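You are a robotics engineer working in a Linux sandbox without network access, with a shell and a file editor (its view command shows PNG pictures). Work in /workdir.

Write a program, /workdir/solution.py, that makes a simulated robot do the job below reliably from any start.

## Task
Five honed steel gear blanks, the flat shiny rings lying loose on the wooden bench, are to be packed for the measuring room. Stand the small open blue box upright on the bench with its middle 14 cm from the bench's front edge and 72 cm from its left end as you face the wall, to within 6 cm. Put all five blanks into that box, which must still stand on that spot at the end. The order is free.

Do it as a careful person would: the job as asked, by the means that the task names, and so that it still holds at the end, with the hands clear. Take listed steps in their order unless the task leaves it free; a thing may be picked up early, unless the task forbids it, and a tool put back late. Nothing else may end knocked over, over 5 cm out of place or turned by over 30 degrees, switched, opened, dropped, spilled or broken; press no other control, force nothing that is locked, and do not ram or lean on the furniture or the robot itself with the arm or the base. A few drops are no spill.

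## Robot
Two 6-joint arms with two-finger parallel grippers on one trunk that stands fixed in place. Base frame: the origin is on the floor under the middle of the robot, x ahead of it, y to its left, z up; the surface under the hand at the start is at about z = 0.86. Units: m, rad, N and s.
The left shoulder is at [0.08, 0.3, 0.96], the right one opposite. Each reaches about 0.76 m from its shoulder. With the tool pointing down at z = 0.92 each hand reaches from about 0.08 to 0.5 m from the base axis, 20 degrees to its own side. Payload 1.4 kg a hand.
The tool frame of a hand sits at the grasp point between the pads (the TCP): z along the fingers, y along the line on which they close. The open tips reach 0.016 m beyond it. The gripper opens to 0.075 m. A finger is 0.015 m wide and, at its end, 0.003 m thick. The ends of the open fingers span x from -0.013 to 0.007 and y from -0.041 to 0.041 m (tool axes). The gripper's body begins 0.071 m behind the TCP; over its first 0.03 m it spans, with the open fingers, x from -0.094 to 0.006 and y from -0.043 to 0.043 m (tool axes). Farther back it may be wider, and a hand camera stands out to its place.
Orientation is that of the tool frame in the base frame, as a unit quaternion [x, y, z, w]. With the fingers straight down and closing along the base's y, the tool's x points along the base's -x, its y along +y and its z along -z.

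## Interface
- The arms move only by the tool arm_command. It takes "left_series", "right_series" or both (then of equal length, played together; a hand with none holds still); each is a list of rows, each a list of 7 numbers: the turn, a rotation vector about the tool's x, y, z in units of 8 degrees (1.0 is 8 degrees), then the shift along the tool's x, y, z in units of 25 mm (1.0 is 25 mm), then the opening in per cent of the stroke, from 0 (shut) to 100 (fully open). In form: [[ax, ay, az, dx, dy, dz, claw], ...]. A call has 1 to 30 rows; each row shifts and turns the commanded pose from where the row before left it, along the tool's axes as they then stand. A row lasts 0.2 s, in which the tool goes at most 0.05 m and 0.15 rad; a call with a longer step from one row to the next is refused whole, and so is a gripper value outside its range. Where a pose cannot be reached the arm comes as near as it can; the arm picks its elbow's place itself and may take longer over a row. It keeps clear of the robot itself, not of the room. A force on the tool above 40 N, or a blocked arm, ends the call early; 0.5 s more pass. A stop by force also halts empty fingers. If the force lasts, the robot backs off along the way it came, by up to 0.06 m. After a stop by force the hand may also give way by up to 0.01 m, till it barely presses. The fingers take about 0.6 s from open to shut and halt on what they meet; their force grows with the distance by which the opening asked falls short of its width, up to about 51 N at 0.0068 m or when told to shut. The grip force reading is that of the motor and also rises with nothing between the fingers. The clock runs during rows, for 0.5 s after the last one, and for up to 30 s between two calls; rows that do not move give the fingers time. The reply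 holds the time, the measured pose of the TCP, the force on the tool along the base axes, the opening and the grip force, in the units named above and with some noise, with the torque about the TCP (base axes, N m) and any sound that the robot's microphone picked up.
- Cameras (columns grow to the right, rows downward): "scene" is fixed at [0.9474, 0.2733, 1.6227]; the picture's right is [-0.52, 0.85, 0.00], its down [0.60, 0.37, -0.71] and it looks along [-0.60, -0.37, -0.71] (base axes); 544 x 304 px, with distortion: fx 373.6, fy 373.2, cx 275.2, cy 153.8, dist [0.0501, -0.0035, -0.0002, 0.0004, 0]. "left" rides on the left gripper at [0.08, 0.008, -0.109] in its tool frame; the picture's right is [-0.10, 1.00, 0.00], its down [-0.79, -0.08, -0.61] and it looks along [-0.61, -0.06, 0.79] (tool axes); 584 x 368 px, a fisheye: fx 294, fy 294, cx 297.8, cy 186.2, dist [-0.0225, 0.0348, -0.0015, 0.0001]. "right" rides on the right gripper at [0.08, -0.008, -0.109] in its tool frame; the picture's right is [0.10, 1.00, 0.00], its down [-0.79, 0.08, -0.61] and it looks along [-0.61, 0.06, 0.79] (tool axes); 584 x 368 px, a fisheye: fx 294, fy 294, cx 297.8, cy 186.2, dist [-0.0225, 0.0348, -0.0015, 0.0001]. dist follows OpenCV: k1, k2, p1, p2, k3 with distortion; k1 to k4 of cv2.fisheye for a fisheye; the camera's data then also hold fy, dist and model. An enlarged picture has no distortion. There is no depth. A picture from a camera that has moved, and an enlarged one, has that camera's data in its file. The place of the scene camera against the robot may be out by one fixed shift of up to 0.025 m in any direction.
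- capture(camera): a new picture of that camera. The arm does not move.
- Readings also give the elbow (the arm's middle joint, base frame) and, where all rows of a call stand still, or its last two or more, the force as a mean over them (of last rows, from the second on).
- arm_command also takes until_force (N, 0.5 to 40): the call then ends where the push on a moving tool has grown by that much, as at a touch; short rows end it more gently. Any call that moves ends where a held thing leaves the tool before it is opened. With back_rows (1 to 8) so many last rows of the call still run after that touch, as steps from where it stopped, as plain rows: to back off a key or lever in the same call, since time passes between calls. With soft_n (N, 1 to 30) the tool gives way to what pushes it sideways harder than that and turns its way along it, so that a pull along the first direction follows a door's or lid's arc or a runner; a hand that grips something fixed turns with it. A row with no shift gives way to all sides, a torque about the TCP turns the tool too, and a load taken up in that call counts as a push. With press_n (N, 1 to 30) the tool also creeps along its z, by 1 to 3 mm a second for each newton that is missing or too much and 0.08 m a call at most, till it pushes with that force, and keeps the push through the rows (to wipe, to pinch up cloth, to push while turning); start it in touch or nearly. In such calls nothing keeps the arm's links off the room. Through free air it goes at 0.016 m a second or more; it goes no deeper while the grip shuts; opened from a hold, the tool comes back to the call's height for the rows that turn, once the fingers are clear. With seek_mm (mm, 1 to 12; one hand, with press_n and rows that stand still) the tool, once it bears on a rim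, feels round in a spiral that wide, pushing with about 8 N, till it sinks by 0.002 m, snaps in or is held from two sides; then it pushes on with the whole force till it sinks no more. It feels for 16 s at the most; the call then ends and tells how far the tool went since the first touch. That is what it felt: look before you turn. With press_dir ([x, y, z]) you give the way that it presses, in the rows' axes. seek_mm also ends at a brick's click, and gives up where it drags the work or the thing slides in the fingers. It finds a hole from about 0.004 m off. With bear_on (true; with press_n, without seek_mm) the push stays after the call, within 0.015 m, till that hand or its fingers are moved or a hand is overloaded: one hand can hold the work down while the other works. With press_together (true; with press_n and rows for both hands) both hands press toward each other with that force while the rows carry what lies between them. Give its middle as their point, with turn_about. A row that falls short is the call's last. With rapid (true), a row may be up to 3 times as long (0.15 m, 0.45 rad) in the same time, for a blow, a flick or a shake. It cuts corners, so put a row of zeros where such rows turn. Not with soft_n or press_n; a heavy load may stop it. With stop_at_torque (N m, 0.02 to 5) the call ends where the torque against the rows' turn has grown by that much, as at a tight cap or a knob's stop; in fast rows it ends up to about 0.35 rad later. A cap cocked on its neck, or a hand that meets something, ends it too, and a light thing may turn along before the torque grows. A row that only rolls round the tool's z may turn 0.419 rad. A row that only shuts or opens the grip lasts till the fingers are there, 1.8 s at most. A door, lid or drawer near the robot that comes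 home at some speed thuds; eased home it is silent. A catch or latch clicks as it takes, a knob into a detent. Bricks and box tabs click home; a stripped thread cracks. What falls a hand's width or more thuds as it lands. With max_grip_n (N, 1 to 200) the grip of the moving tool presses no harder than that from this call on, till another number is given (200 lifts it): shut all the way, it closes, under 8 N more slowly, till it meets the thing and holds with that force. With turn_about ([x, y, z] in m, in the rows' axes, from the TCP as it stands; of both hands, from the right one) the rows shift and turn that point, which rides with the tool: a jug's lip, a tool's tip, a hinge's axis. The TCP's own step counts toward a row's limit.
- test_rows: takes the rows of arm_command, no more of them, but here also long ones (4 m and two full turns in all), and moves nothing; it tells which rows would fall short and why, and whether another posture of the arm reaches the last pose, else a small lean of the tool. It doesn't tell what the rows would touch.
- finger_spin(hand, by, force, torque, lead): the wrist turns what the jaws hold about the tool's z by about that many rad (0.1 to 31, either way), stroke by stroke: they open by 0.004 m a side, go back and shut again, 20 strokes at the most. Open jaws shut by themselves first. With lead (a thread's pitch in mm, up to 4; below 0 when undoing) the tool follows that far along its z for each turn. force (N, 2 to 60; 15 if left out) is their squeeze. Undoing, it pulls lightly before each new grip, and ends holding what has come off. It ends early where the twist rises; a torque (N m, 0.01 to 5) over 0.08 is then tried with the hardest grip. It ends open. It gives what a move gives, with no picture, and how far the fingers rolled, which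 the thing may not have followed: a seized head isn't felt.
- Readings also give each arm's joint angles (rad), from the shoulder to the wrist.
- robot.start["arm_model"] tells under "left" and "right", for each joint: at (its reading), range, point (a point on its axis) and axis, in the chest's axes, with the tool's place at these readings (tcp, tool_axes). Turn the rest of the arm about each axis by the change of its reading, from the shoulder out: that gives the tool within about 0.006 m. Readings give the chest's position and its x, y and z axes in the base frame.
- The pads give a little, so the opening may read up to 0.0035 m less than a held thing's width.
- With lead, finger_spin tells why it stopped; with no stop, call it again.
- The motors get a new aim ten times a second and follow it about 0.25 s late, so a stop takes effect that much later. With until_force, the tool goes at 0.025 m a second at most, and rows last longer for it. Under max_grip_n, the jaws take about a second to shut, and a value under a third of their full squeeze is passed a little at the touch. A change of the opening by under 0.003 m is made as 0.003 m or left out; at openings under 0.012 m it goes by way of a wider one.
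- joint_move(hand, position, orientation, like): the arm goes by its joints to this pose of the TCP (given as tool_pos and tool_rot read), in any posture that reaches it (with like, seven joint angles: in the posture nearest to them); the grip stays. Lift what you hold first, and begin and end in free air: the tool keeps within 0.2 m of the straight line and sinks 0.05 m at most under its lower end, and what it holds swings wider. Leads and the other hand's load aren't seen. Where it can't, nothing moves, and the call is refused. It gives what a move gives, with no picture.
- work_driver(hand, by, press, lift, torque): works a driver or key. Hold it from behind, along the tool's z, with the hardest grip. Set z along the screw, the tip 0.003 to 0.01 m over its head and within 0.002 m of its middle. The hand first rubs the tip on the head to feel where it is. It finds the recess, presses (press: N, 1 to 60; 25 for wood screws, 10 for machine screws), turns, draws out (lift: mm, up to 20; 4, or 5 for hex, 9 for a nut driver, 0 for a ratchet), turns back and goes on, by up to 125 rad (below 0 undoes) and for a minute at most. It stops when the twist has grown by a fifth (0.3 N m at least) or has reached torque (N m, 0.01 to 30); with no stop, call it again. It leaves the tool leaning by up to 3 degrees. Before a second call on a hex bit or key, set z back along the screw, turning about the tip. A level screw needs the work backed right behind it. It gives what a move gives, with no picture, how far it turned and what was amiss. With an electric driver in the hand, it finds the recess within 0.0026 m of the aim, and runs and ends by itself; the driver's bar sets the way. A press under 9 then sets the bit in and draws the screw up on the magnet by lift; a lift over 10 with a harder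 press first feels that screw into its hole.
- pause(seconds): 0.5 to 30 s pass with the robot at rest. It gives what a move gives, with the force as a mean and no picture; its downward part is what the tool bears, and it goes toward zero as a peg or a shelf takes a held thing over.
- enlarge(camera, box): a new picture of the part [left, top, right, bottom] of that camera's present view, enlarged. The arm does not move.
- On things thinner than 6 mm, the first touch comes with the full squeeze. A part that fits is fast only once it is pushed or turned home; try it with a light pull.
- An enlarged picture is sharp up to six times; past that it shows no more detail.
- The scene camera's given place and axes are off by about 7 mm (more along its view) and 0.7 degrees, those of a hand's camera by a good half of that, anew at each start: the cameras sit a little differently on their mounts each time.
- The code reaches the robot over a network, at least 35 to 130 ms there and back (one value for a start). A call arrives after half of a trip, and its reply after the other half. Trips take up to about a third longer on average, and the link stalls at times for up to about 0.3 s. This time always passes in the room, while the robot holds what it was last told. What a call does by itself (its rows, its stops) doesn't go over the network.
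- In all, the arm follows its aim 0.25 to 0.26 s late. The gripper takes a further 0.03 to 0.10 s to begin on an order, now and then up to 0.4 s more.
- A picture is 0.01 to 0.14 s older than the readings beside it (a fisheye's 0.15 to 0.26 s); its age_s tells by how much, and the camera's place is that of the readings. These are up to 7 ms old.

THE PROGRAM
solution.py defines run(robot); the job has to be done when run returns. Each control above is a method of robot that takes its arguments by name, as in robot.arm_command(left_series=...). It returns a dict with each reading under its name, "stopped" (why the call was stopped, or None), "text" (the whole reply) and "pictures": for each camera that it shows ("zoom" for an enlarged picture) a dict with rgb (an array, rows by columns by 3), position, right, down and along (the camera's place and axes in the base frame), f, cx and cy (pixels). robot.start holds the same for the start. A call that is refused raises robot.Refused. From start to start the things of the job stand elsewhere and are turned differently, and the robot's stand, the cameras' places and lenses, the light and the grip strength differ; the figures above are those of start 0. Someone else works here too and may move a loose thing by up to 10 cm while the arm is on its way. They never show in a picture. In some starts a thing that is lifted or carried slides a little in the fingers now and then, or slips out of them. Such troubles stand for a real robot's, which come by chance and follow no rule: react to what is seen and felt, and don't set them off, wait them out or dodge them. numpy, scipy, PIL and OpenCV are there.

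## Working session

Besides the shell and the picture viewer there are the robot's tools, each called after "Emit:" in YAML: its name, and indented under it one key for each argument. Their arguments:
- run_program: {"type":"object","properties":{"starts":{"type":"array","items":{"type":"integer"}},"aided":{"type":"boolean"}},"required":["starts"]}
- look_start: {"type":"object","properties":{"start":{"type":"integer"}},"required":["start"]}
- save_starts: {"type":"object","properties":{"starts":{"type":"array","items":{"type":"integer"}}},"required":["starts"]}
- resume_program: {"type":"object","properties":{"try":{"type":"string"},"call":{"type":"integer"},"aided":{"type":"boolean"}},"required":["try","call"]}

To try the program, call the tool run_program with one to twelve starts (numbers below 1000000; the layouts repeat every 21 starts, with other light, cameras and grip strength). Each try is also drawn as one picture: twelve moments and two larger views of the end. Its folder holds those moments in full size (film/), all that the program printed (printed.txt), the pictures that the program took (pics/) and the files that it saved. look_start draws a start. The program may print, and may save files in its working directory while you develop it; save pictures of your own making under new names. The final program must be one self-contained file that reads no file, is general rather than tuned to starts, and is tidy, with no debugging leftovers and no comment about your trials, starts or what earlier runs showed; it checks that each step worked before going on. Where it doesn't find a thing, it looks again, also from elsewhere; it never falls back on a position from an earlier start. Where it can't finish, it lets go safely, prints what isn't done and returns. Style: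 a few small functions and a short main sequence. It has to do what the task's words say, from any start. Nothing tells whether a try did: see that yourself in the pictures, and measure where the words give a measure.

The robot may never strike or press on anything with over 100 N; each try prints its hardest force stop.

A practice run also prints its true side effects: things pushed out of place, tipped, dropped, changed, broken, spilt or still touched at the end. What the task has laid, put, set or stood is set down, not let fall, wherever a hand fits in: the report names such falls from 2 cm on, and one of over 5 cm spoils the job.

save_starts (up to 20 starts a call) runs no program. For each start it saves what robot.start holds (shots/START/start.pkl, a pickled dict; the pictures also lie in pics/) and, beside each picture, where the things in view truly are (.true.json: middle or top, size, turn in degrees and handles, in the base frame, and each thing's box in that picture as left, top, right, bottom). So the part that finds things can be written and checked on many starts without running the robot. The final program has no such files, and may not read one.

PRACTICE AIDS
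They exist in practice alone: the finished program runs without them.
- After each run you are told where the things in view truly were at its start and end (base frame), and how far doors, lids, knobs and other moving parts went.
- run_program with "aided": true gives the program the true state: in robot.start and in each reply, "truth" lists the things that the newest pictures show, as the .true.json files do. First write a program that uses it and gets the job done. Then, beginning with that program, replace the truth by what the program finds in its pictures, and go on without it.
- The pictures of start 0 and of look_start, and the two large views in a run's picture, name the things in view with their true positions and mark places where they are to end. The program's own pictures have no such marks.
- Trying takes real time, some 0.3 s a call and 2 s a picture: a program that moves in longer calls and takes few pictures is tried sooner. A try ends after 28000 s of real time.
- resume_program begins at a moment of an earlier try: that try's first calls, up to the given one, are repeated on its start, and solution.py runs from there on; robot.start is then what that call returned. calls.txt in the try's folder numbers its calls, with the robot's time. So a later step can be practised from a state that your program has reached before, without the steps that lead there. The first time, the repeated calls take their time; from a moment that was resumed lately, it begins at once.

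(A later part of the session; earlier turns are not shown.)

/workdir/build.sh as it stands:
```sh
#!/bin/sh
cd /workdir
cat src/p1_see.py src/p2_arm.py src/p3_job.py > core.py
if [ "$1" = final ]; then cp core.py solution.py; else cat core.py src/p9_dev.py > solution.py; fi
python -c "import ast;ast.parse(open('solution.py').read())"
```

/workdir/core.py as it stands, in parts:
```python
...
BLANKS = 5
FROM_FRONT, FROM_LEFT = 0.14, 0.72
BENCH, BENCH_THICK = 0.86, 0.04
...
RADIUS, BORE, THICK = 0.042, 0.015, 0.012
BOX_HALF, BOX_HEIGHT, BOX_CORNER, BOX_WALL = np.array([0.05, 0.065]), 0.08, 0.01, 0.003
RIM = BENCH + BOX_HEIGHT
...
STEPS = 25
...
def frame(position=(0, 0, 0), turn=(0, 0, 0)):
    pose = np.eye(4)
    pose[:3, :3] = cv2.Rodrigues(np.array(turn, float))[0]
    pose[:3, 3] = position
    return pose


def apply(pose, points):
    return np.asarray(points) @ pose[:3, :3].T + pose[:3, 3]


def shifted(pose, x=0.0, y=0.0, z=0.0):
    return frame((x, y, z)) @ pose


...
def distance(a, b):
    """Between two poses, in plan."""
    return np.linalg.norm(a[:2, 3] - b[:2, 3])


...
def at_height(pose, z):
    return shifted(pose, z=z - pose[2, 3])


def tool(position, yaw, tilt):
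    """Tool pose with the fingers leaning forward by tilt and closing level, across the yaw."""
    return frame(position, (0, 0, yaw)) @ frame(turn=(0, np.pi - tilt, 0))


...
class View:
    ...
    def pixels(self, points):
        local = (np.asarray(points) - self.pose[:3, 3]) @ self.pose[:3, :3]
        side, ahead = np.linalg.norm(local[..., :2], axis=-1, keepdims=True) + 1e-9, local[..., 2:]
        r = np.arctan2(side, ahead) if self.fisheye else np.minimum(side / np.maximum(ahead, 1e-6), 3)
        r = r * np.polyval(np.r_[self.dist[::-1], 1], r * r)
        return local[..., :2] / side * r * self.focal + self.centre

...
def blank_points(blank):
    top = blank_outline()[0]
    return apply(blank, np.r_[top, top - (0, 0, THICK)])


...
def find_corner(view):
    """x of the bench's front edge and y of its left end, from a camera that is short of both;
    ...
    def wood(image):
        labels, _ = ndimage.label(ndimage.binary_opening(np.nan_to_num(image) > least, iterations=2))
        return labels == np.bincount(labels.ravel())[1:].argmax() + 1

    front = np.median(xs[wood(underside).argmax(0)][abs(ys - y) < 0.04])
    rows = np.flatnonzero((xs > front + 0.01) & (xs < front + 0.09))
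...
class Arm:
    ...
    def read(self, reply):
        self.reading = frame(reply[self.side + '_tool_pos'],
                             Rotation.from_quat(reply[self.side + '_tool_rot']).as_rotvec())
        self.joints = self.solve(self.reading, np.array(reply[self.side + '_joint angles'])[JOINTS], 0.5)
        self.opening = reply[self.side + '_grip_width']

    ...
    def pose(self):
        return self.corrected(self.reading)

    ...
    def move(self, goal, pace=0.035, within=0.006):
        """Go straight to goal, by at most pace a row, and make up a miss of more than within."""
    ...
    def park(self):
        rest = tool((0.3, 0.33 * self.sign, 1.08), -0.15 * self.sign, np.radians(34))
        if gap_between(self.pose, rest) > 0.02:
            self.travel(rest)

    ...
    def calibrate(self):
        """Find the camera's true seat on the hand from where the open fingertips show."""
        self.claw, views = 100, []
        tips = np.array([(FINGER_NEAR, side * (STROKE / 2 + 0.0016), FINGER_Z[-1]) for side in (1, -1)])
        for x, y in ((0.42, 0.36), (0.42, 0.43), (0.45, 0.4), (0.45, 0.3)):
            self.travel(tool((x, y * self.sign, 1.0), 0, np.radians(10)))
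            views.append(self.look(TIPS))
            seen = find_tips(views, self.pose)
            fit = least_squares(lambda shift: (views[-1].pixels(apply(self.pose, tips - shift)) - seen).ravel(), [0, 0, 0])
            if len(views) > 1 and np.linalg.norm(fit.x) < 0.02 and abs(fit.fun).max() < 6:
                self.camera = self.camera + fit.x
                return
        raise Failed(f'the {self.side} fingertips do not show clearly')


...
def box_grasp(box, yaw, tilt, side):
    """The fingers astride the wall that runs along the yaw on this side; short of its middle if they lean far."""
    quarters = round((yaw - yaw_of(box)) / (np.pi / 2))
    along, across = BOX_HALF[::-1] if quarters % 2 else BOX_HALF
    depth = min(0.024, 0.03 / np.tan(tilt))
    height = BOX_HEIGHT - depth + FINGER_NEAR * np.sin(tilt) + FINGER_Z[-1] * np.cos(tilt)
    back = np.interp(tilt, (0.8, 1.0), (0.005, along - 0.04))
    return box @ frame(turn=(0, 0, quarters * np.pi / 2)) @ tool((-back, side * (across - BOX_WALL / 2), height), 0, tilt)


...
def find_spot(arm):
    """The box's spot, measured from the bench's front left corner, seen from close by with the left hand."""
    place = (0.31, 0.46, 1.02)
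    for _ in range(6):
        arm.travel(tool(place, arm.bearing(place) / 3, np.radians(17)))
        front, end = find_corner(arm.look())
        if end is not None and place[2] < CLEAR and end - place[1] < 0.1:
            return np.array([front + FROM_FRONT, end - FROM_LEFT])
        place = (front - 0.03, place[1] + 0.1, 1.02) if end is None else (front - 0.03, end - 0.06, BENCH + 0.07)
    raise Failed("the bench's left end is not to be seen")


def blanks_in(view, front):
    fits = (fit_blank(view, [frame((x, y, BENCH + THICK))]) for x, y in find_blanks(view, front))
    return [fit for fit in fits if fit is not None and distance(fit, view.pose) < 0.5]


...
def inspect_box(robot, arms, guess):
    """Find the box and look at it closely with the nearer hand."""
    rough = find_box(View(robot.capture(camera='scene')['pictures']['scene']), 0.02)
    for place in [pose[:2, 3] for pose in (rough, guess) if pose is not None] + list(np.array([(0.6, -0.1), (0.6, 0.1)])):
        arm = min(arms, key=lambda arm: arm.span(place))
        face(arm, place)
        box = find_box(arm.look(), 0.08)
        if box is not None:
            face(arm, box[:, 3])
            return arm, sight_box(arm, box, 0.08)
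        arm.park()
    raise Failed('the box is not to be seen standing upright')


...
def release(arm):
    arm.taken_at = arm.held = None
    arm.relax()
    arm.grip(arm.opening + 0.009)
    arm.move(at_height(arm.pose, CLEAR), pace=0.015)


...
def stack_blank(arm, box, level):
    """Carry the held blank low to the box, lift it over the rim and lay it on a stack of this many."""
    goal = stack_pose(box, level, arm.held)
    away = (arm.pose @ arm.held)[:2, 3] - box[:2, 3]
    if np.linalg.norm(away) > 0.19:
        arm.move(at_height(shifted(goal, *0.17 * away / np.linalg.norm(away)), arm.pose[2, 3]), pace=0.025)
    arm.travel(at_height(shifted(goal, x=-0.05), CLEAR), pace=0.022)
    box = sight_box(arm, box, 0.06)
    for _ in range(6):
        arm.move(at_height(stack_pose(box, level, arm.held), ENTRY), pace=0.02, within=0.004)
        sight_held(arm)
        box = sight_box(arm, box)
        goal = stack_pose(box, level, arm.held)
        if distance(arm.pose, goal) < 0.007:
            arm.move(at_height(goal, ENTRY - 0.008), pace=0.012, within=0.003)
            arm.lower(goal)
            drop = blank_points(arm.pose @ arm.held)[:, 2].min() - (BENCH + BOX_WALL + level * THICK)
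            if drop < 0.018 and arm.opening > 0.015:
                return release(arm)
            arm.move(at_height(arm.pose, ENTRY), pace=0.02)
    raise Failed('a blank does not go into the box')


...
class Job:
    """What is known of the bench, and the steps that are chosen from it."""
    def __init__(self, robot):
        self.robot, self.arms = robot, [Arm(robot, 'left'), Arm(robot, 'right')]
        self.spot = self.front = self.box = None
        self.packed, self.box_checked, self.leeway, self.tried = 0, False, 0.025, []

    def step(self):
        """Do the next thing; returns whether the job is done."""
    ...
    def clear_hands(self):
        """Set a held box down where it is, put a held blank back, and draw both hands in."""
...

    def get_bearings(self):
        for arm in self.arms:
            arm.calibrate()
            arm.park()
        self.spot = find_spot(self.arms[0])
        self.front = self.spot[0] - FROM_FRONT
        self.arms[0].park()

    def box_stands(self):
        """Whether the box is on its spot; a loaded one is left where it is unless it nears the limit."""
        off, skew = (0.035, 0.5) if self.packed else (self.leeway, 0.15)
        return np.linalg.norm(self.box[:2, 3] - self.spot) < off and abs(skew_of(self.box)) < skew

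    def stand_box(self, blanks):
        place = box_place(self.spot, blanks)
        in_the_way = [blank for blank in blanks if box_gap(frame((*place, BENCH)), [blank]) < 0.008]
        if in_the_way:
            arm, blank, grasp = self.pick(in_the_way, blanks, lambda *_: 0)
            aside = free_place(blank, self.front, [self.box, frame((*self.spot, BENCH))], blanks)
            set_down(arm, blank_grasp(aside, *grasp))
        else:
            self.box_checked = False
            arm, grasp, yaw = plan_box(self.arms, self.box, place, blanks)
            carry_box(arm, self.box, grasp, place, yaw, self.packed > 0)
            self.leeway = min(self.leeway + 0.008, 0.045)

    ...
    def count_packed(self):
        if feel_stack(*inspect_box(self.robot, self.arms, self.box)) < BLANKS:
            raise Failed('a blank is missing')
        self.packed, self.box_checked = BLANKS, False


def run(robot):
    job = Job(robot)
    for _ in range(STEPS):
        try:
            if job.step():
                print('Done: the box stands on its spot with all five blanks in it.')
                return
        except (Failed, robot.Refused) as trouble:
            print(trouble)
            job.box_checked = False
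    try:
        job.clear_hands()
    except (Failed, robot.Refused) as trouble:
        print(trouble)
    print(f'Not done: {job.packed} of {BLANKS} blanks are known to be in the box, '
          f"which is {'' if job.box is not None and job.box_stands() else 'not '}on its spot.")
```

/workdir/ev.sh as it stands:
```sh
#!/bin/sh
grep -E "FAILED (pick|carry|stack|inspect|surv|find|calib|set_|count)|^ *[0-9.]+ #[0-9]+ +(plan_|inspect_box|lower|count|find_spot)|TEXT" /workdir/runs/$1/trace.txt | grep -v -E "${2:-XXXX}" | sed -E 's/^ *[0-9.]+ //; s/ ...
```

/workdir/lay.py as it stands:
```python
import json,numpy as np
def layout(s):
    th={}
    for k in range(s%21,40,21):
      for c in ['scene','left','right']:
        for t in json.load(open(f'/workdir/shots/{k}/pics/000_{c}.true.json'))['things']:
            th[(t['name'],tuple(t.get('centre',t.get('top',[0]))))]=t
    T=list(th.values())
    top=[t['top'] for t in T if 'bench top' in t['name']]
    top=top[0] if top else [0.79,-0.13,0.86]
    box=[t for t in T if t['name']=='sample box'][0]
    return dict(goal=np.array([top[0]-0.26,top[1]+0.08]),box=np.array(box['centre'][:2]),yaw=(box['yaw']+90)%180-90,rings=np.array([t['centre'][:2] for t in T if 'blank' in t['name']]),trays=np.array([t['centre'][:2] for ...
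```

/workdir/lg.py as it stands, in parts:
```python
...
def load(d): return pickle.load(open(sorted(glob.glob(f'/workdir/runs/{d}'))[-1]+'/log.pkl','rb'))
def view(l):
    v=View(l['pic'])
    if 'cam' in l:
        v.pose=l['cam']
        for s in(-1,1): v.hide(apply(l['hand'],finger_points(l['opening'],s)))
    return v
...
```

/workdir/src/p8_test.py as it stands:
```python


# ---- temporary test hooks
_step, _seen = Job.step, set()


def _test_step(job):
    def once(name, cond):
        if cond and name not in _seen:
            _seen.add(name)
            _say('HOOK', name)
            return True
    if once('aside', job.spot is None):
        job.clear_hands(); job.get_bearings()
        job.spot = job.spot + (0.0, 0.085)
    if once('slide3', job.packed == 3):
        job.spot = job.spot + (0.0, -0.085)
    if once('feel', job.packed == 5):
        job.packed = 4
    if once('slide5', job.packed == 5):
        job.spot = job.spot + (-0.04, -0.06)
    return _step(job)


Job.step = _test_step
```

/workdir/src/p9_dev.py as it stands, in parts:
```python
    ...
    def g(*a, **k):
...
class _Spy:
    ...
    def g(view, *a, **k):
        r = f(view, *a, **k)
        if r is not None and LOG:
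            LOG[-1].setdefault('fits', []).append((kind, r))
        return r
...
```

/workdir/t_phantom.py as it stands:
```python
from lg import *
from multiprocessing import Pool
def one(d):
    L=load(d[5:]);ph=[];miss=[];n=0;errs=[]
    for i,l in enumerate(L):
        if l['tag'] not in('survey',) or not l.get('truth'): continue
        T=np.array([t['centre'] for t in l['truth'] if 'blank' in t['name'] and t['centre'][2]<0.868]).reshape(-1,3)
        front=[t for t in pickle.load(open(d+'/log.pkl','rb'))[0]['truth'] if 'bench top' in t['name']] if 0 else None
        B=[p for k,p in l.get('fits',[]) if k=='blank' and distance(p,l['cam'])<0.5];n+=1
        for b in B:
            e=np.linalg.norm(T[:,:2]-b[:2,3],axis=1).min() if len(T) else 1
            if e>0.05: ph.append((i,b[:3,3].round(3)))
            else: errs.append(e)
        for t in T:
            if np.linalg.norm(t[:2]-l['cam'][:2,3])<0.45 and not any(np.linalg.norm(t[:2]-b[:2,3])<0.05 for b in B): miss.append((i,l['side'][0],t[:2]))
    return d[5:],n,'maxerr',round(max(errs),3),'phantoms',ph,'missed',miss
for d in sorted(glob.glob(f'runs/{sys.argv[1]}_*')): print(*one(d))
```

View /workdir/runs/012_start3/film.png

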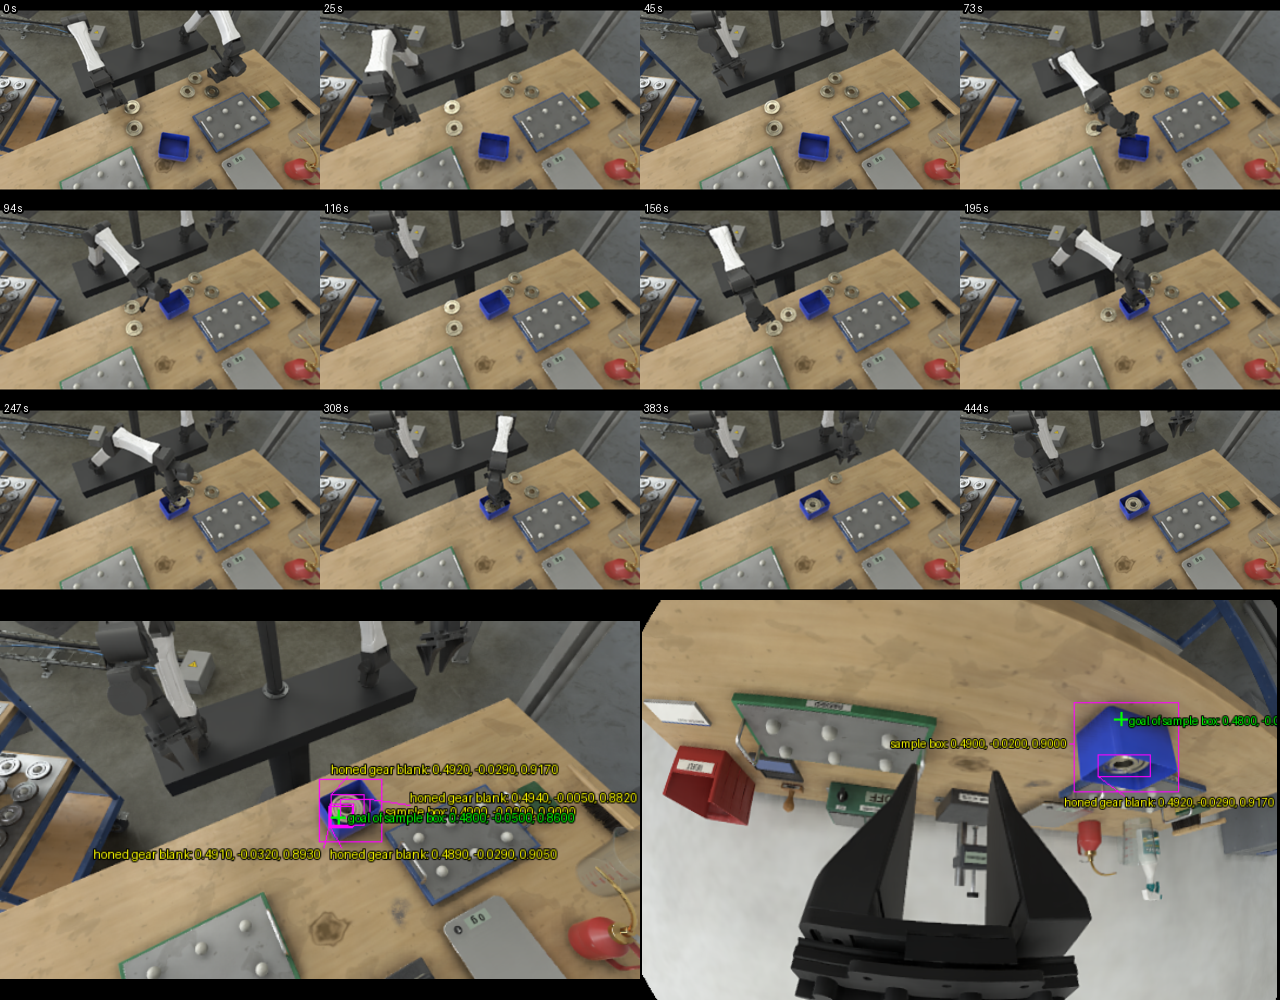

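```bash
cd /workdir && cat > an8.py <<'EOF'
from lg import *
from lay import layout
def bear(p,s): return np.arctan2(p[1,3]-0.3*s,p[0,3]-0.06)
def normal_err(l,f,h):
    raw=l['reading']@inv(l['hand'])@f
    w=np.cross(raw[:3,2],(0,0,1)); fixed=frame(l['reading'][:3,3],w)@frame(-l['reading'][:3,3])@raw
    return apply(frame(turn=(0,0,-bear(l['reading'],1))),w),h-fixed[2,3]
for r in sorted(sum((glob.glob(f'runs/{a}_*') for a in sys.argv[1:]),[])):
    L=load(r[5:]); g=layout(int(r.split('start')[1])%21)['goal']; true=np.array([g[0]-.14,g[1]+.72])
    l=[l for l in L if l['tag']=='find_spot'][-1];out=[]
    src=[None]
    for tag,h in(('sight_blank',.872),('sight_box',.86)):
        c=[k for k in L if k['side']=='left' and k['tag']==tag and k.get('fits') and k['held'] is None]
        src.append(normal_err(c[0],min((f for _,f in c[0]['fits']),key=lambda f:distance(f,c[0]['hand'])),h) if c else 0)
    # nearest blank in the first look at the corner / in the first survey
    for tag in('find_spot','survey'):
        k=[k for k in L if k['side']=='left' and k['tag']==tag][0];B=blanks_in(view(k),true[0])
        src.append(normal_err(k,min(B,key=lambda f:distance(f,k['cam'])),.872) if B else 0)
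    for s in src:
        if s==0: out.append('   -    ');continue
        v=view(l)
        if s is not None:
            p=l['reading'][:3,3];v.pose=shifted(frame(p,apply(frame(turn=(0,0,bear(l['reading'],1))),s[0]))@frame(-p),z=s[1])@v.pose
        out.append('%4.0f%4.0f'%tuple((np.array(find_corner(v),float)-true)*1000))
    print(r[9:].ljust(8),' |'.join(out))
EOF
echo 'raw | ring close | box | ring at corner look | ring in survey'; python an8.py 011 012 013
```

```text
raw | ring close | box | ring at corner look | ring in survey
start13     5  10 |  -2   4 |   -     |   3   9 |   3   5
start2      7  19 |   4  13 |   -     |   2  14 |   2  11
start7     -0  20 |  -3  11 |  -6  12 |  -2  11 |  -1  11
start8     -5 -11 |   5  -7 |   -     |   2  -9 |   4  -7
start0     -6  -5 |  -0  -5 |   -     |   2  -2 |   1  -2
start10     4  11 |  -1   7 |   -     |   2   8 |   2   6
start11     6   7 |   7   7 |  10   6 |   8   7 |   8   7
start15     0  11 |  -0   5 |  -1   5 |  -0   6 |   1   5
start19     3  19 |  -2  11 |  -4  11 |  -0  13 |  -2  11
start20    -6 -21 |   8 -11 |   -     |   9 -14 |  11 -12
start3      5  22 |  -5  16 |   -     |   0  18 |  -3  14
start9     -3  -6 |   3  -4 |   3  -2 |   3  -3 |   5  -5
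start1     -1  -1 |   1  -2 |   2  -1 |   2  -0 |   4  -2
start4     -2  12 |  -1   6 |  -3   7 |  -2   6 |  -1   6
start5     10  18 |   4  12 |   2  13 |   6  15 |   4  13
start6      6  -5 |   7  -2 |   5   2 |   6  -2 |   7  -1
```

```bash
cd /workdir && rm src/p8_test.py && python - <<'EOF'
def sub(path, old, new):
    s=open(path).read(); assert s.count(old)==1,(path,old,s.count(old)); open(path,'w').write(s.replace(old,new))
p1,p2,p3='src/p1_see.py','src/p2_arm.py','src/p3_job.py'
sub(p1,"np.bincount(labels.ravel())[1:].argmax() + 1\n\n    front","np.bincount(labels.ravel(), minlength=2)[1:].argmax() + 1\n\n    front")
sub(p2,'''            fit = least_squares(lambda shift: (views[-1].pixels(apply(self.pose, tips - shift)) - seen).ravel(), [0, 0, 0])
''','''            fit = least_squares(lambda shift: (views[-1].pixels(apply(self.pose, tips - shift)) - seen).ravel(),
                                np.zeros(3))
''')
sub(p3,'''    return box @ frame(turn=(0, 0, quarters * np.pi / 2)) @ tool((-back, side * (across - BOX_WALL / 2), height), 0, tilt)
''','''    place = (-back, side * (across - BOX_WALL / 2), height)
    return box @ frame(turn=(0, 0, quarters * np.pi / 2)) @ tool(place, 0, tilt)
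''')
sub(p3,'''    for place in [pose[:2, 3] for pose in (rough, guess) if pose is not None] + list(np.array([(0.6, -0.1), (0.6, 0.1)])):
''','''    likely = [pose[:2, 3] for pose in (rough, guess) if pose is not None]
    for place in np.array(likely + [(0.6, -0.1), (0.6, 0.1)]):
''')
sub(p3,'''    for _ in range(6):
        arm.move(at_height(stack_pose''','''    stack = BENCH + BOX_WALL + level * THICK
    for leeway in np.linspace(0.016, 0.04, 6):
        arm.move(at_height(stack_pose''')
sub(p3,'''            drop = blank_points(arm.pose @ arm.held)[:, 2].min() - (BENCH + BOX_WALL + level * THICK)
            if drop < 0.018 and arm.opening > 0.015:
                return release(arm)
''','''            if blank_points(arm.pose @ arm.held)[:, 2].min() < min(stack + leeway, RIM - 0.01) and arm.opening > 0.015:
                release(arm)
                return
''')
sub(p3,'''    def get_bearings(self):
        for arm in self.arms:
            arm.calibrate()
            arm.park()
        self.spot = find_spot(self.arms[0])
        self.front = self.spot[0] - FROM_FRONT
        self.arms[0].park()
''','''    def get_bearings(self):
        """Seat both cameras, level the left hand by the box, and measure the spot with it."""
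        for arm in self.arms:
            arm.calibrate()
            arm.park()
        left, self.box = inspect_box(self.robot, self.arms[:1], self.box)
        self.spot = find_spot(left)
        self.front = self.spot[0] - FROM_FRONT
        left.park()
''')
sub(p3,'''        """Whether the box is on its spot; a loaded one is left where it is unless it nears the limit."""
        off, skew = (0.035, 0.5) if self.packed else (self.leeway, 0.15)
''','''        """Whether the box is on its spot and square enough to be filled; a loaded one is given more leeway."""
        off, skew = (self.leeway + 0.008, 0.5) if self.packed else (self.leeway, 0.15)
''')
sub(p3,"self.leeway = min(self.leeway + 0.008, 0.045)","self.leeway = min(self.leeway + 0.007, 0.04)")
sub(p3,"0, False, 0.025, []","0, False, 0.02, []")
s=open(p3).read()
a=s.index('def run(')
s=s[:a]+'''def run(robot):
    job = Job(robot)
    for _ in range(STEPS):
        try:
            if job.step():
                print('Done: the box stands on its spot with all five blanks in it.')
                return
        except (Failed, robot.Refused) as trouble:
            print(trouble)
            job.box_checked = False
    job.give_up()
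'''
s=s.replace('''        self.packed, self.box_checked = BLANKS, False

''','''        self.packed, self.box_checked = BLANKS, False

    def give_up(self):
        try:
            self.clear_hands()
        except (Failed, self.robot.Refused) as trouble:
            print(trouble)
        on_spot = self.spot is not None and self.box_stands()
        print(f'Not done: {self.packed} of {BLANKS} blanks are known to be in the box, '
              f"which is {'' if on_spot else 'not '}on its spot.")

''')
open(p3,'w').write(s)
EOF
./build.sh; awk 'length>120{print FILENAME": "FNR": "length}' core.py; python -m pyflakes core.py 2>&1 | head
```

```text
python3.13: No module named pyflakes
```

Emit:
run_program:
  starts: [21,22,23,24,25,27,28,29,12,17,18,35]
  aided: true

```text
start 21: the program ran to its end; ended at 419 s after 295 calls; force stops 0; side effects: none; picture: runs/014_start21/film.png
truly, at the start (base frame, m): sample box middle [0.632, -0.114, 0.9], turned -173.0 degrees; checking bench top top [0.69, -0.23, 0.86], turned 90.0 degrees; honed gear blank middle [0.35, 0.202, 0.866], turned 81.0 degrees; honed gear blank middle [0.506, 0.235, 0.866], turned -17.0 degrees; honed gear blank middle [0.368, -0.284, 0.866], turned -74.0 degrees; honed gear blank middle [0.559, -0.277, 0.866], turned 178.0 degrees; honed gear blank middle [0.424, 0.021, 0.866], turned -64.0 degrees; sponge middle [0.69, 0.386, 0.876]; blue peg tray middle [0.69, 0.141, 0.893], turned -90.0 degrees; chip brush middle [0.701, 0.48, 0.89], turned -180.0 degrees; green peg tray middle [0.69, -0.529, 0.893], turned -90.0 degrees
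truly, at the end (base frame, m): sample box middle [0.444, -0.148, 0.9], turned 179.0 degrees; checking bench top top [0.69, -0.23, 0.86], turned 90.0 degrees; honed gear blank middle [0.446, -0.137, 0.905], turned 50.0 degrees; honed gear blank middle [0.449, -0.161, 0.917], turned -1.0 degrees; sponge middle [0.69, 0.386, 0.876]
truly, parts that move: top bench drawer slides from 0 (shut) to 420 (open) mm: 0 at the start, 0 to 0 on the way, 0 at the end; parts scale tare button slides from 0 (shut) to 2 (open) mm: -0 at the start, -0 to -0 on the way, -0 at the end; gauge plunger slides from 0 (shut) to 28 (open) mm: -0 at the start, -0 to -0 on the way, -0 at the end; demagnetiser switch turns from 0 (shut) to 90 (open) degrees: 0 at the start, 0 to 0 on the way, 0 at the end
Done: the box stands on its spot with all five blanks in it.
time 418.4 calls 295 pictures 64

start 22: the program ran to its end; ended at 472 s after 333 calls; force stops 0; side effects: none; picture: runs/014_start22/film.png
truly, at the start (base frame, m): sample box middle [0.674, -0.128, 0.9], turned 23.0 degrees; checking bench top top [0.79, -0.13, 0.86], turned 90.0 degrees; honed gear blank middle [0.438, 0.257, 0.866], turned -142.0 degrees; honed gear blank middle [0.569, 0.216, 0.866], turned -132.0 degrees; honed gear blank middle [0.469, -0.241, 0.866], turned 89.0 degrees; honed gear blank middle [0.571, -0.29, 0.866], turned 90.0 degrees; honed gear blank middle [0.501, 0.1, 0.866], turned 90.0 degrees; green peg tray middle [0.751, -0.465, 0.893], turned -90.0 degrees; top bench drawer middle [0.596, -0.62, 0.71], slid to 0.0 (shut 0.0, open 0.42)
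truly, at the end (base frame, m): sample box middle [0.528, -0.047, 0.9], turned 0.0 degrees; checking bench top top [0.79, -0.13, 0.86], turned 90.0 degrees; honed gear blank middle [0.529, -0.06, 0.905], turned -136.0 degrees; honed gear blank middle [0.53, -0.058, 0.917], turned -120.0 degrees; honed gear blank middle [0.53, -0.031, 0.87], turned 80.0 degrees; honed gear blank middle [0.531, -0.06, 0.881], turned 88.0 degrees; honed gear blank middle [0.531, -0.058, 0.893], turned 66.0 degrees
truly, parts that move: top bench drawer slides from 0 (shut) to 420 (open) mm: 0 at the start, 0 to 0 on the way, 0 at the end; gauge plunger slides from 0 (shut) to 28 (open) mm: -0 at the start, -0 to -0 on the way, -0 at the end; demagnetiser switch turns from 0 (shut) to 90 (open) degrees: 0 at the start, 0 to 0 on the way, 0 at the end; parts scale tare button slides from 0 (shut) to 2 (open) mm: -0 at the start, -0 to -0 on the way, -0 at the end
stopped in row 6 (right hand): the held thing left the tool; the commanded pose is now the measured one
Done: the box stands on its spot with all five blanks in it.
time 472.4 calls 333 pictures 71

start 23: the program ran to its end; ended at 433 s after 295 calls; force stops 0; side effects: none; picture: runs/014_start23/film.png
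truly, at the start (base frame, m): sample box middle [0.628, -0.05, 0.9], turned 90.0 degrees; checking bench top top [0.74, -0.08, 0.86], turned 90.0 degrees; honed gear blank middle [0.379, 0.269, 0.866], turned 90.0 degrees; honed gear blank middle [0.508, 0.28, 0.866], turned -160.0 degrees; honed gear blank middle [0.399, -0.191, 0.866], turned -22.0 degrees; honed gear blank middle [0.513, -0.18, 0.866], turned -86.0 degrees; honed gear blank middle [0.437, 0.129, 0.866], turned -160.0 degrees; green peg tray middle [0.688, -0.415, 0.893], turned -90.0 degrees; top bench drawer middle [0.546, -0.57, 0.71], slid to 0.0 (shut 0.0, open 0.42); blue peg tray middle [0.688, 0.255, 0.893], turned -90.0 degrees; sponge middle [0.688, 0.5, 0.876]
truly, at the end (base frame, m): sample box middle [0.489, -0.005, 0.9], turned 179.0 degrees; checking bench top top [0.74, -0.08, 0.86], turned 90.0 degrees; honed gear blank middle [0.489, -0.018, 0.882], turned 92.0 degrees; honed gear blank middle [0.488, -0.014, 0.906], turned -162.0 degrees; honed gear blank middle [0.489, 0.002, 0.918], turned -31.0 degrees; honed gear blank middle [0.49, 0.009, 0.87], turned -95.0 degrees; honed gear blank middle [0.489, -0.015, 0.894], turned -151.0 degrees
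truly, parts that move: top bench drawer slides from 0 (shut) to 420 (open) mm: 0 at the start, 0 to 0 on the way, 0 at the end; gauge plunger slides from 0 (shut) to 28 (open) mm: -0 at the start, -0 to -0 on the way, -0 at the end; parts scale tare button slides from 0 (shut) to 2 (open) mm: -0 at the start, -0 to -0 on the way, -0 at the end; demagnetiser switch turns from 0 (shut) to 90 (open) degrees: 0 at the start, 0 to 0 on the way, 0 at the end
Done: the box stands on its spot with all five blanks in it.
time 432.5 calls 295 pictures 65

start 24: the program ran to its end; ended at 431 s after 286 calls; force stops 0; side effects: none; picture: runs/014_start24/film.png
truly, at the start (base frame, m): sample box middle [0.681, -0.131, 0.9], turned 144.0 degrees; checking bench top top [0.74, -0.13, 0.86], turned 90.0 degrees; honed gear blank middle [0.373, 0.19, 0.866], turned 90.0 degrees; honed gear blank middle [0.497, 0.221, 0.866], turned -157.0 degrees; honed gear blank middle [0.383, -0.219, 0.866], turned -49.0 degrees; honed gear blank middle [0.499, -0.255, 0.866], turned 94.0 degrees; honed gear blank middle [0.433, 0.1, 0.866], turned 90.0 degrees; blue peg tray middle [0.683, 0.205, 0.893], turned -90.0 degrees; sponge middle [0.683, 0.45, 0.876]; green peg tray middle [0.683, -0.465, 0.893], turned -90.0 degrees; top bench drawer middle [0.546, -0.62, 0.71], slid to 0.0 (shut 0.0, open 0.42)
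truly, at the end (base frame, m): sample box middle [0.478, -0.033, 0.9], turned -178.0 degrees; checking bench top top [0.74, -0.13, 0.86], turned 90.0 degrees; honed gear blank middle [0.478, -0.042, 0.905], turned 102.0 degrees; honed gear blank middle [0.478, -0.044, 0.893], turned -147.0 degrees; honed gear blank middle [0.48, -0.019, 0.882], turned -58.0 degrees; honed gear blank middle [0.481, -0.014, 0.87], turned 90.0 degrees; honed gear blank middle [0.477, -0.04, 0.917], turned 106.0 degrees
truly, parts that move: top bench drawer slides from 0 (shut) to 420 (open) mm: 0 at the start, 0 to 0 on the way, 0 at the end; parts scale tare button slides from 0 (shut) to 2 (open) mm: -0 at the start, -0 to -0 on the way, -0 at the end; gauge plunger slides from 0 (shut) to 28 (open) mm: -0 at the start, -0 to -0 on the way, -0 at the end; demagnetiser switch turns from 0 (shut) to 90 (open) degrees: 0 at the start, 0 to 0 on the way, 0 at the end
Done: the box stands on its spot with all five blanks in it.
time 430.4 calls 286 pictures 64

start 25: the program ran to its end; ended at 426 s after 276 calls; force stops 0; side effects: none; picture: runs/014_start25/film.png
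truly, at the start (base frame, m): sample box middle [0.68, -0.083, 0.9], turned 90.0 degrees; checking bench top top [0.74, -0.08, 0.86], turned 90.0 degrees; honed gear blank middle [0.383, 0.189, 0.866], turned 99.0 degrees; honed gear blank middle [0.53, 0.298, 0.866], turned 117.0 degrees; honed gear blank middle [0.381, -0.226, 0.866], turned -107.0 degrees; honed gear blank middle [0.528, -0.163, 0.866], turned 52.0 degrees; honed gear blank middle [0.49, 0.117, 0.866], turned 90.0 degrees; blue peg tray middle [0.74, 0.222, 0.893], turned -90.0 degrees; sponge middle [0.74, 0.467, 0.876]; top bench drawer middle [0.546, -0.57, 0.71], slid to 0.0 (shut 0.0, open 0.42)
truly, at the end (base frame, m): sample box middle [0.476, -0.008, 0.9], turned 180.0 degrees; checking bench top top [0.74, -0.08, 0.86], turned 90.0 degrees; honed gear blank middle [0.477, -0.015, 0.917], turned 111.0 degrees; honed gear blank middle [0.476, -0.02, 0.893], turned 117.0 degrees; honed gear blank middle [0.476, 0.003, 0.882], turned -119.0 degrees; honed gear blank middle [0.477, -0.017, 0.905], turned 102.0 degrees
truly, parts that move: top bench drawer slides from 0 (shut) to 420 (open) mm: 0 at the start, 0 to 0 on the way, 0 at the end; gauge plunger slides from 0 (shut) to 28 (open) mm: -0 at the start, -0 to -0 on the way, -0 at the end; parts scale tare button slides from 0 (shut) to 2 (open) mm: -0 at the start, -0 to -0 on the way, -0 at the end; demagnetiser switch turns from 0 (shut) to 90 (open) degrees: 0 at the start, 0 to 0 on the way, 0 at the end
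Done: the box stands on its spot with all five blanks in it.
time 426.2 calls 276 pictures 64

start 27: the program ran to its end; ended at 1911 s after 1238 calls; force stops 0; side effects: none; picture: runs/014_start27/film.png
truly, at the start (base frame, m): sample box middle [0.628, -0.061, 0.9], turned 37.0 degrees; checking bench top top [0.69, -0.13, 0.86], turned 90.0 degrees; honed gear blank middle [0.359, 0.278, 0.866], turned -98.0 degrees; honed gear blank middle [0.468, 0.22, 0.866], turned 85.0 degrees; honed gear blank middle [0.334, -0.23, 0.866], turned -94.0 degrees; honed gear blank middle [0.523, -0.225, 0.866], turned -142.0 degrees; honed gear blank middle [0.409, 0.097, 0.866], turned 105.0 degrees; green peg tray middle [0.635, -0.465, 0.893], turned -90.0 degrees; blue peg tray middle [0.635, 0.205, 0.893], turned -90.0 degrees; sponge middle [0.635, 0.45, 0.876]; top bench drawer middle [0.496, -0.62, 0.71], slid to 0.0 (shut 0.0, open 0.42)
truly, at the end (base frame, m): sample box middle [0.44, -0.056, 0.9], turned 1.0 degrees; checking bench top top [0.69, -0.13, 0.86], turned 90.0 degrees; honed gear blank middle [0.347, 0.281, 0.866], turned -102.0 degrees; honed gear blank middle [0.446, -0.068, 0.905], turned 63.0 degrees; honed gear blank middle [0.442, -0.072, 0.882], turned -100.0 degrees; honed gear blank middle [0.444, -0.073, 0.87], turned -147.0 degrees; honed gear blank middle [0.441, -0.07, 0.893], turned 81.0 degrees; sponge middle [0.635, 0.45, 0.876]; green peg tray middle [0.635, -0.465, 0.893], turned -90.0 degrees; blue peg tray middle [0.635, 0.205, 0.893], turned -90.0 degrees
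truly, parts that move: top bench drawer slides from 0 (shut) to 420 (open) mm: 0 at the start, 0 to 0 on the way, 0 at the end; gauge plunger slides from 0 (shut) to 28 (open) mm: -0 at the start, -0 to -0 on the way, -0 at the end; parts scale tare button slides from 0 (shut) to 2 (open) mm: -0 at the start, -0 to -0 on the way, -0 at the end; demagnetiser switch turns from 0 (shut) to 90 (open) degrees: 0 at the start, 0 to 0 on the way, 0 at the end
a blank is no longer where it was seen
a blank is missing
stopped in row 2 (left hand): the held thing left the tool; the commanded pose is now the measured one
a blank is missing
a blank is missing
a blank is missing
a blank is missing
a blank is missing
a blank is missing
a blank is missing
stopped in row 4 (left hand): the held thing left the tool; the commanded pose is now the measured one
a blank is missing
a blank is missing
a blank is missing
a blank is missing
a blank is missing
a blank is missing
a blank is missing
a blank is missing
a blank is missing
Not done: 4 of 5 blanks are known to be in the box, which is on its spot.
time 1910.6 calls 1238 pictures 308

start 28: the program ran to its end; ended at 964 s after 551 calls; force stops 0; side effects: none; picture: runs/014_start28/film.png
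truly, at the start (base frame, m): sample box middle [0.728, -0.061, 0.9], turned 88.0 degrees; checking bench top top [0.79, -0.08, 0.86], turned 90.0 degrees; honed gear blank middle [0.434, 0.166, 0.866], turned 176.0 degrees; honed gear blank middle [0.602, 0.24, 0.866], turned 116.0 degrees; honed gear blank middle [0.42, -0.159, 0.866], turned 0.0 degrees; honed gear blank middle [0.592, -0.226, 0.866], turned -161.0 degrees; honed gear blank middle [0.54, 0.121, 0.866], turned 90.0 degrees; top bench drawer middle [0.596, -0.57, 0.71], slid to 0.0 (shut 0.0, open 0.42); blue peg tray middle [0.79, 0.226, 0.893], turned -90.0 degrees; green peg tray middle [0.79, -0.444, 0.893], turned -90.0 degrees; sponge middle [0.79, 0.471, 0.876]
truly, at the end (base frame, m): sample box middle [0.807, -0.071, 0.9], turned 87.0 degrees; checking bench top top [0.79, -0.08, 0.86], turned 90.0 degrees; honed gear blank middle [0.434, 0.166, 0.866], turned 176.0 degrees; honed gear blank middle [0.602, 0.24, 0.866], turned 116.0 degrees; honed gear blank middle [0.42, -0.159, 0.866], turned 0.0 degrees; honed gear blank middle [0.592, -0.226, 0.866], turned -161.0 degrees; honed gear blank middle [0.54, 0.121, 0.866], turned 90.0 degrees
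truly, parts that move: top bench drawer slides from 0 (shut) to 420 (open) mm: 0 at the start, 0 to 0 on the way, 0 at the end; gauge plunger slides from 0 (shut) to 28 (open) mm: -0 at the start, -0 to -0 on the way, -0 at the end; demagnetiser switch turns from 0 (shut) to 90 (open) degrees: 0 at the start, 0 to 0 on the way, 0 at the end
the box is no longer where it was seen
the box is no longer where it was seen
the box is no longer where it was seen
the box is no longer where it was seen
the box is no longer where it was seen
the box is no longer where it was seen
the box is no longer where it was seen
the box is no longer where it was seen
the box is no longer where it was seen
the box is no longer where it was seen
the box is no longer where it was seen
the box is no longer where it was seen
the box is no longer where it was seen
the box is no longer where it was seen
the box is no longer where it was seen
the box is no longer where it was seen
the box is no longer where it was seen
the box is no longer where it was seen
the box is no longer where it was seen
the box is no longer where it was seen
the box is no longer where it was seen
the box is no longer where it was seen
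the box is no longer where it was seen
the box is no longer where it was seen
the box is no longer where it was seen
Not done: 0 of 5 blanks are known to be in the box, which is not on its spot.
time 963.6 calls 551 pictures 184

start 29: the program ran to its end; ended at 479 s after 321 calls; force stops 0; side effects: none; picture: runs/014_start29/film.png
truly, at the start (base frame, m): sample box middle [0.684, -0.156, 0.9], turned -42.0 degrees; checking bench top top [0.74, -0.18, 0.86], turned 90.0 degrees; honed gear blank middle [0.373, 0.207, 0.866], turned 92.0 degrees; honed gear blank middle [0.505, 0.229, 0.866], turned -19.0 degrees; honed gear blank middle [0.381, -0.248, 0.866], turned 78.0 degrees; honed gear blank middle [0.5, -0.323, 0.866], turned 14.0 degrees; honed gear blank middle [0.401, 0.069, 0.866], turned -88.0 degrees; sponge middle [0.682, 0.4, 0.876]; blue peg tray middle [0.682, 0.155, 0.893], turned -90.0 degrees; green peg tray middle [0.682, -0.515, 0.893], turned -90.0 degrees
truly, at the end (base frame, m): sample box middle [0.477, -0.101, 0.9], turned 2.0 degrees; checking bench top top [0.74, -0.18, 0.86], turned 90.0 degrees; honed gear blank middle [0.481, -0.087, 0.905], turned 59.0 degrees; honed gear blank middle [0.476, -0.112, 0.917], turned -12.0 degrees; honed gear blank middle [0.481, -0.089, 0.894], turned 70.0 degrees; sponge middle [0.682, 0.4, 0.876]
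truly, parts that move: top bench drawer slides from 0 (shut) to 420 (open) mm: 0 at the start, 0 to 0 on the way, 0 at the end; parts scale tare button slides from 0 (shut) to 2 (open) mm: -0 at the start, -0 to -0 on the way, -0 at the end; gauge plunger slides from 0 (shut) to 28 (open) mm: -0 at the start, -0 to -0 on the way, -0 at the end; demagnetiser switch turns from 0 (shut) to 90 (open) degrees: 0 at the start, 0 to 0 on the way, 0 at the end
stopped in row 7 (right hand): the held thing left the tool; the commanded pose is now the measured one
Done: the box stands on its spot with all five blanks in it.
time 478.8 calls 321 pictures 72

start 12: the program ran to its end; ended at 414 s after 284 calls; force stops 0; side effects: none; picture: runs/014_start12/film.png
truly, at the start (base frame, m): sample box middle [0.693, -0.183, 0.9], turned -179.0 degrees; checking bench top top [0.74, -0.13, 0.86], turned 90.0 degrees; honed gear blank middle [0.438, 0.183, 0.866], turned 64.0 degrees; honed gear blank middle [0.56, 0.163, 0.866], turned 90.0 degrees; honed gear blank middle [0.439, -0.367, 0.866], turned 3.0 degrees; honed gear blank middle [0.569, -0.412, 0.866], turned -74.0 degrees; honed gear blank middle [0.49, 0.073, 0.866], turned 90.0 degrees; blue peg tray middle [0.74, 0.178, 0.893], turned -90.0 degrees; sponge middle [0.74, 0.423, 0.876]; top bench drawer middle [0.546, -0.62, 0.71], slid to 0.0 (shut 0.0, open 0.42)
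truly, at the end (base frame, m): sample box middle [0.477, -0.045, 0.9], turned -179.0 degrees; checking bench top top [0.74, -0.13, 0.86], turned 90.0 degrees; honed gear blank middle [0.478, -0.057, 0.893], turned 77.0 degrees; honed gear blank middle [0.479, -0.054, 0.905], turned 100.0 degrees; honed gear blank middle [0.478, -0.031, 0.881], turned -70.0 degrees; honed gear blank middle [0.478, -0.053, 0.917], turned 106.0 degrees
truly, parts that move: top bench drawer slides from 0 (shut) to 420 (open) mm: 0 at the start, 0 to 0 on the way, 0 at the end; gauge plunger slides from 0 (shut) to 28 (open) mm: -0 at the start, -0 to -0 on the way, -0 at the end; parts scale tare button slides from 0 (shut) to 2 (open) mm: -0 at the start, -0 to -0 on the way, -0 at the end; demagnetiser switch turns from 0 (shut) to 90 (open) degrees: 0 at the start, 0 to 0 on the way, 0 at the end; middle bench drawer slides from 0 (shut) to 420 (open) mm: 0 at the start, 0 to 0 on the way, 0 at the end
Done: the box stands on its spot with all five blanks in it.
time 414.2 calls 284 pictures 64

start 17: the program ran to its end; ended at 431 s after 286 calls; force stops 0; side effects: none; picture: runs/014_start17/film.png
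truly, at the start (base frame, m): sample box middle [0.588, -0.051, 0.9], turned 18.0 degrees; checking bench top top [0.79, -0.03, 0.86], turned 90.0 degrees; honed gear blank middle [0.423, 0.315, 0.866], turned -6.0 degrees; honed gear blank middle [0.543, 0.328, 0.866], turned 173.0 degrees; honed gear blank middle [0.447, -0.116, 0.866], turned -157.0 degrees; honed gear blank middle [0.552, -0.264, 0.866], turned -85.0 degrees; honed gear blank middle [0.521, 0.188, 0.866], turned -175.0 degrees; top bench drawer middle [0.596, -0.52, 0.71], slid to 0.0 (shut 0.0, open 0.42); green peg tray middle [0.749, -0.365, 0.893], turned -90.0 degrees; blue peg tray middle [0.749, 0.305, 0.893], turned -90.0 degrees
truly, at the end (base frame, m): sample box middle [0.531, 0.046, 0.9], turned 2.0 degrees; checking bench top top [0.79, -0.03, 0.86], turned 90.0 degrees; honed gear blank middle [0.53, 0.036, 0.894], turned -8.0 degrees; honed gear blank middle [0.531, 0.038, 0.906], turned -132.0 degrees; honed gear blank middle [0.531, 0.055, 0.917], turned -89.0 degrees
truly, parts that move: top bench drawer slides from 0 (shut) to 420 (open) mm: 0 at the start, 0 to 0 on the way, 0 at the end; gauge plunger slides from 0 (shut) to 28 (open) mm: -0 at the start, -0 to -0 on the way, -0 at the end; demagnetiser switch turns from 0 (shut) to 90 (open) degrees: 0 at the start, 0 to 0 on the way, 0 at the end; parts scale tare button slides from 0 (shut) to 2 (open) mm: -0 at the start, -0 to -0 on the way, -0 at the end; middle bench drawer slides from 0 (shut) to 420 (open) mm: 0 at the start, 0 to 0 on the way, 0 at the end
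Done: the box stands on its spot with all five blanks in it.
time 430.5 calls 286 pictures 64

start 18: the program ran to its end; ended at 445 s after 311 calls; force stops 0; side effects: none; picture: runs/014_start18/film.png
truly, at the start (base frame, m): sample box middle [0.581, -0.057, 0.9], turned -118.0 degrees; checking bench top top [0.74, -0.08, 0.86], turned 90.0 degrees; honed gear blank middle [0.389, 0.282, 0.866], turned 176.0 degrees; honed gear blank middle [0.549, 0.291, 0.866], turned -168.0 degrees; honed gear blank middle [0.406, -0.294, 0.866], turned 110.0 degrees; honed gear blank middle [0.556, -0.302, 0.866], turned 61.0 degrees; honed gear blank middle [0.504, 0.171, 0.866], turned -171.0 degrees; top bench drawer middle [0.546, -0.57, 0.71], slid to 0.0 (shut 0.0, open 0.42); blue peg tray middle [0.74, 0.292, 0.893], turned -90.0 degrees; green peg tray middle [0.74, -0.378, 0.893], turned -90.0 degrees
truly, at the end (base frame, m): sample box middle [0.487, -0.017, 0.9], turned 180.0 degrees; checking bench top top [0.74, -0.08, 0.86], turned 90.0 degrees; honed gear blank middle [0.488, -0.027, 0.905], turned 178.0 degrees; honed gear blank middle [0.487, -0.022, 0.917], turned -169.0 degrees; honed gear blank middle [0.489, -0.002, 0.881], turned 61.0 degrees; honed gear blank middle [0.487, -0.028, 0.893], turned -162.0 degrees
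truly, parts that move: top bench drawer slides from 0 (shut) to 420 (open) mm: 0 at the start, 0 to 0 on the way, 0 at the end; gauge plunger slides from 0 (shut) to 28 (open) mm: -0 at the start, -0 to -0 on the way, -0 at the end; parts scale tare button slides from 0 (shut) to 2 (open) mm: -0 at the start, -0 to -0 on the way, -0 at the end; demagnetiser switch turns from 0 (shut) to 90 (open) degrees: 0 at the start, 0 to 0 on the way, 0 at the end; middle bench drawer slides from 0 (shut) to 420 (open) mm: 0 at the start, 0 to 0 on the way, 0 at the end
a blank is no longer where it was seen
Done: the box stands on its spot with all five blanks in it.
time 444.7 calls 311 pictures 72

start 35: the program ran to its end; ended at 487 s after 337 calls; force stops 0; side effects: none; picture: runs/014_start35/film.png
truly, at the start (base frame, m): sample box middle [0.639, 0.039, 0.9], turned -119.0 degrees; checking bench top top [0.79, -0.03, 0.86], turned 90.0 degrees; honed gear blank middle [0.442, 0.304, 0.866], turned -3.0 degrees; honed gear blank middle [0.607, 0.347, 0.866], turned 7.0 degrees; honed gear blank middle [0.477, -0.174, 0.866], turned 67.0 degrees; honed gear blank middle [0.602, -0.206, 0.866], turned -112.0 degrees; honed gear blank middle [0.567, 0.211, 0.866], turned 138.0 degrees; top bench drawer middle [0.596, -0.52, 0.71], slid to 0.0 (shut 0.0, open 0.42); blue peg tray middle [0.79, 0.341, 0.893], turned -90.0 degrees; green peg tray middle [0.79, -0.329, 0.893], turned -90.0 degrees
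truly, at the end (base frame, m): sample box middle [0.518, 0.073, 0.9], turned -179.0 degrees; checking bench top top [0.79, -0.03, 0.86], turned 90.0 degrees; honed gear blank middle [0.518, 0.06, 0.882], turned 0.0 degrees; honed gear blank middle [0.522, 0.06, 0.894], turned 95.0 degrees; honed gear blank middle [0.52, 0.088, 0.905], turned -118.0 degrees; honed gear blank middle [0.519, 0.082, 0.917], turned -179.0 degrees
truly, parts that move: top bench drawer slides from 0 (shut) to 420 (open) mm: 0 at the start, 0 to 0 on the way, 0 at the end; gauge plunger slides from 0 (shut) to 28 (open) mm: -0 at the start, -0 to -0 on the way, -0 at the end; parts scale tare button slides from 0 (shut) to 2 (open) mm: -0 at the start, -0 to -0 on the way, -0 at the end; demagnetiser switch turns from 0 (shut) to 90 (open) degrees: 0 at the start, 0 to 0 on the way, 0 at the end
stopped in row 6 (left hand): the held thing left the tool; the commanded pose is now the measured one
a blank is no longer where it was seen
Done: the box stands on its spot with all five blanks in it.
time 487.0 calls 337 pictures 79
```

```bash
cd /workdir && python t_phantom.py 014 | cut -c1-330; ./ev.sh 014_start27 "lower|inspect_box" | head -14
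```

```text
014_start12 14 maxerr 0.024 phantoms [] missed []
014_start17 14 maxerr 0.015 phantoms [] missed []
014_start18 16 maxerr 0.017 phantoms [] missed []
014_start21 14 maxerr 0.009 phantoms [] missed []
014_start22 16 maxerr 0.009 phantoms [] missed []
014_start23 14 maxerr 0.011 phantoms [] missed []
014_start24 14 maxerr 0.02 phantoms [] missed []
014_start25 14 maxerr 0.02 phantoms [] missed []
014_start27 152 maxerr 0.018 phantoms [] missed [(59, 'l', array([0.359, 0.278])), (61, 'l', array([0.359, 0.278])), (63, 'l', array([0.359, 0.278])), (65, 'l', array([0.359, 0.278])), (80, 'l', array([0.351, 0.277])), (82, 'l', array([0.351, 0.277])), (84, 'l', array([0.351, 0.277])), (86, 'l', array([0.351, 0.277])), (94, 'l',
014_start28 50 maxerr 0.013 phantoms [] missed []
014_start29 16 maxerr 0.031 phantoms [] missed []
014_start35 18 maxerr 0.025 phantoms [] missed []
#32 find_spot [ .431 -.054]
#47 plan_box (right, (.624, .802, 1), -.000)
#82 plan_pick (right, [.524 -.235 .872], (.069, .384, 1))
#123 plan_pick (right, [.336 -.231 .872], (.121, .384, 1))
#163 plan_pick (right, [.399 .097 .872], (.432, .384, 1))
#174 FAILED pick_blank a blank is no longer where it was seen
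#188 plan_pick (right, [.447 .087 .872], (.393, .471, 1))
#230 plan_pick (left, [.460 .218 .872], (-.100, .471, 1))
#328 plan_pick (left, [.344 .274 .872], (-.044, .471, 1))
#342 TEXT left joints allow a turn about the tool's z of: [2.094, -2.269] | stopped in row 2 (left hand): the held thing left the tool
#342 FAILED pick_blank stopped in row 2 (left hand): the held thing left the tool
#734 plan_pick (left, [.339 .272 .872], (-.049, .471, -1))
#744 TEXT left joints allow a turn about the tool's z of: [2.269, -1.92] | stopped in row 4 (left hand): the held thing left the tool
#744 FAILED pick_blank stopped in row 4 (left hand): the held thing left the tool
```

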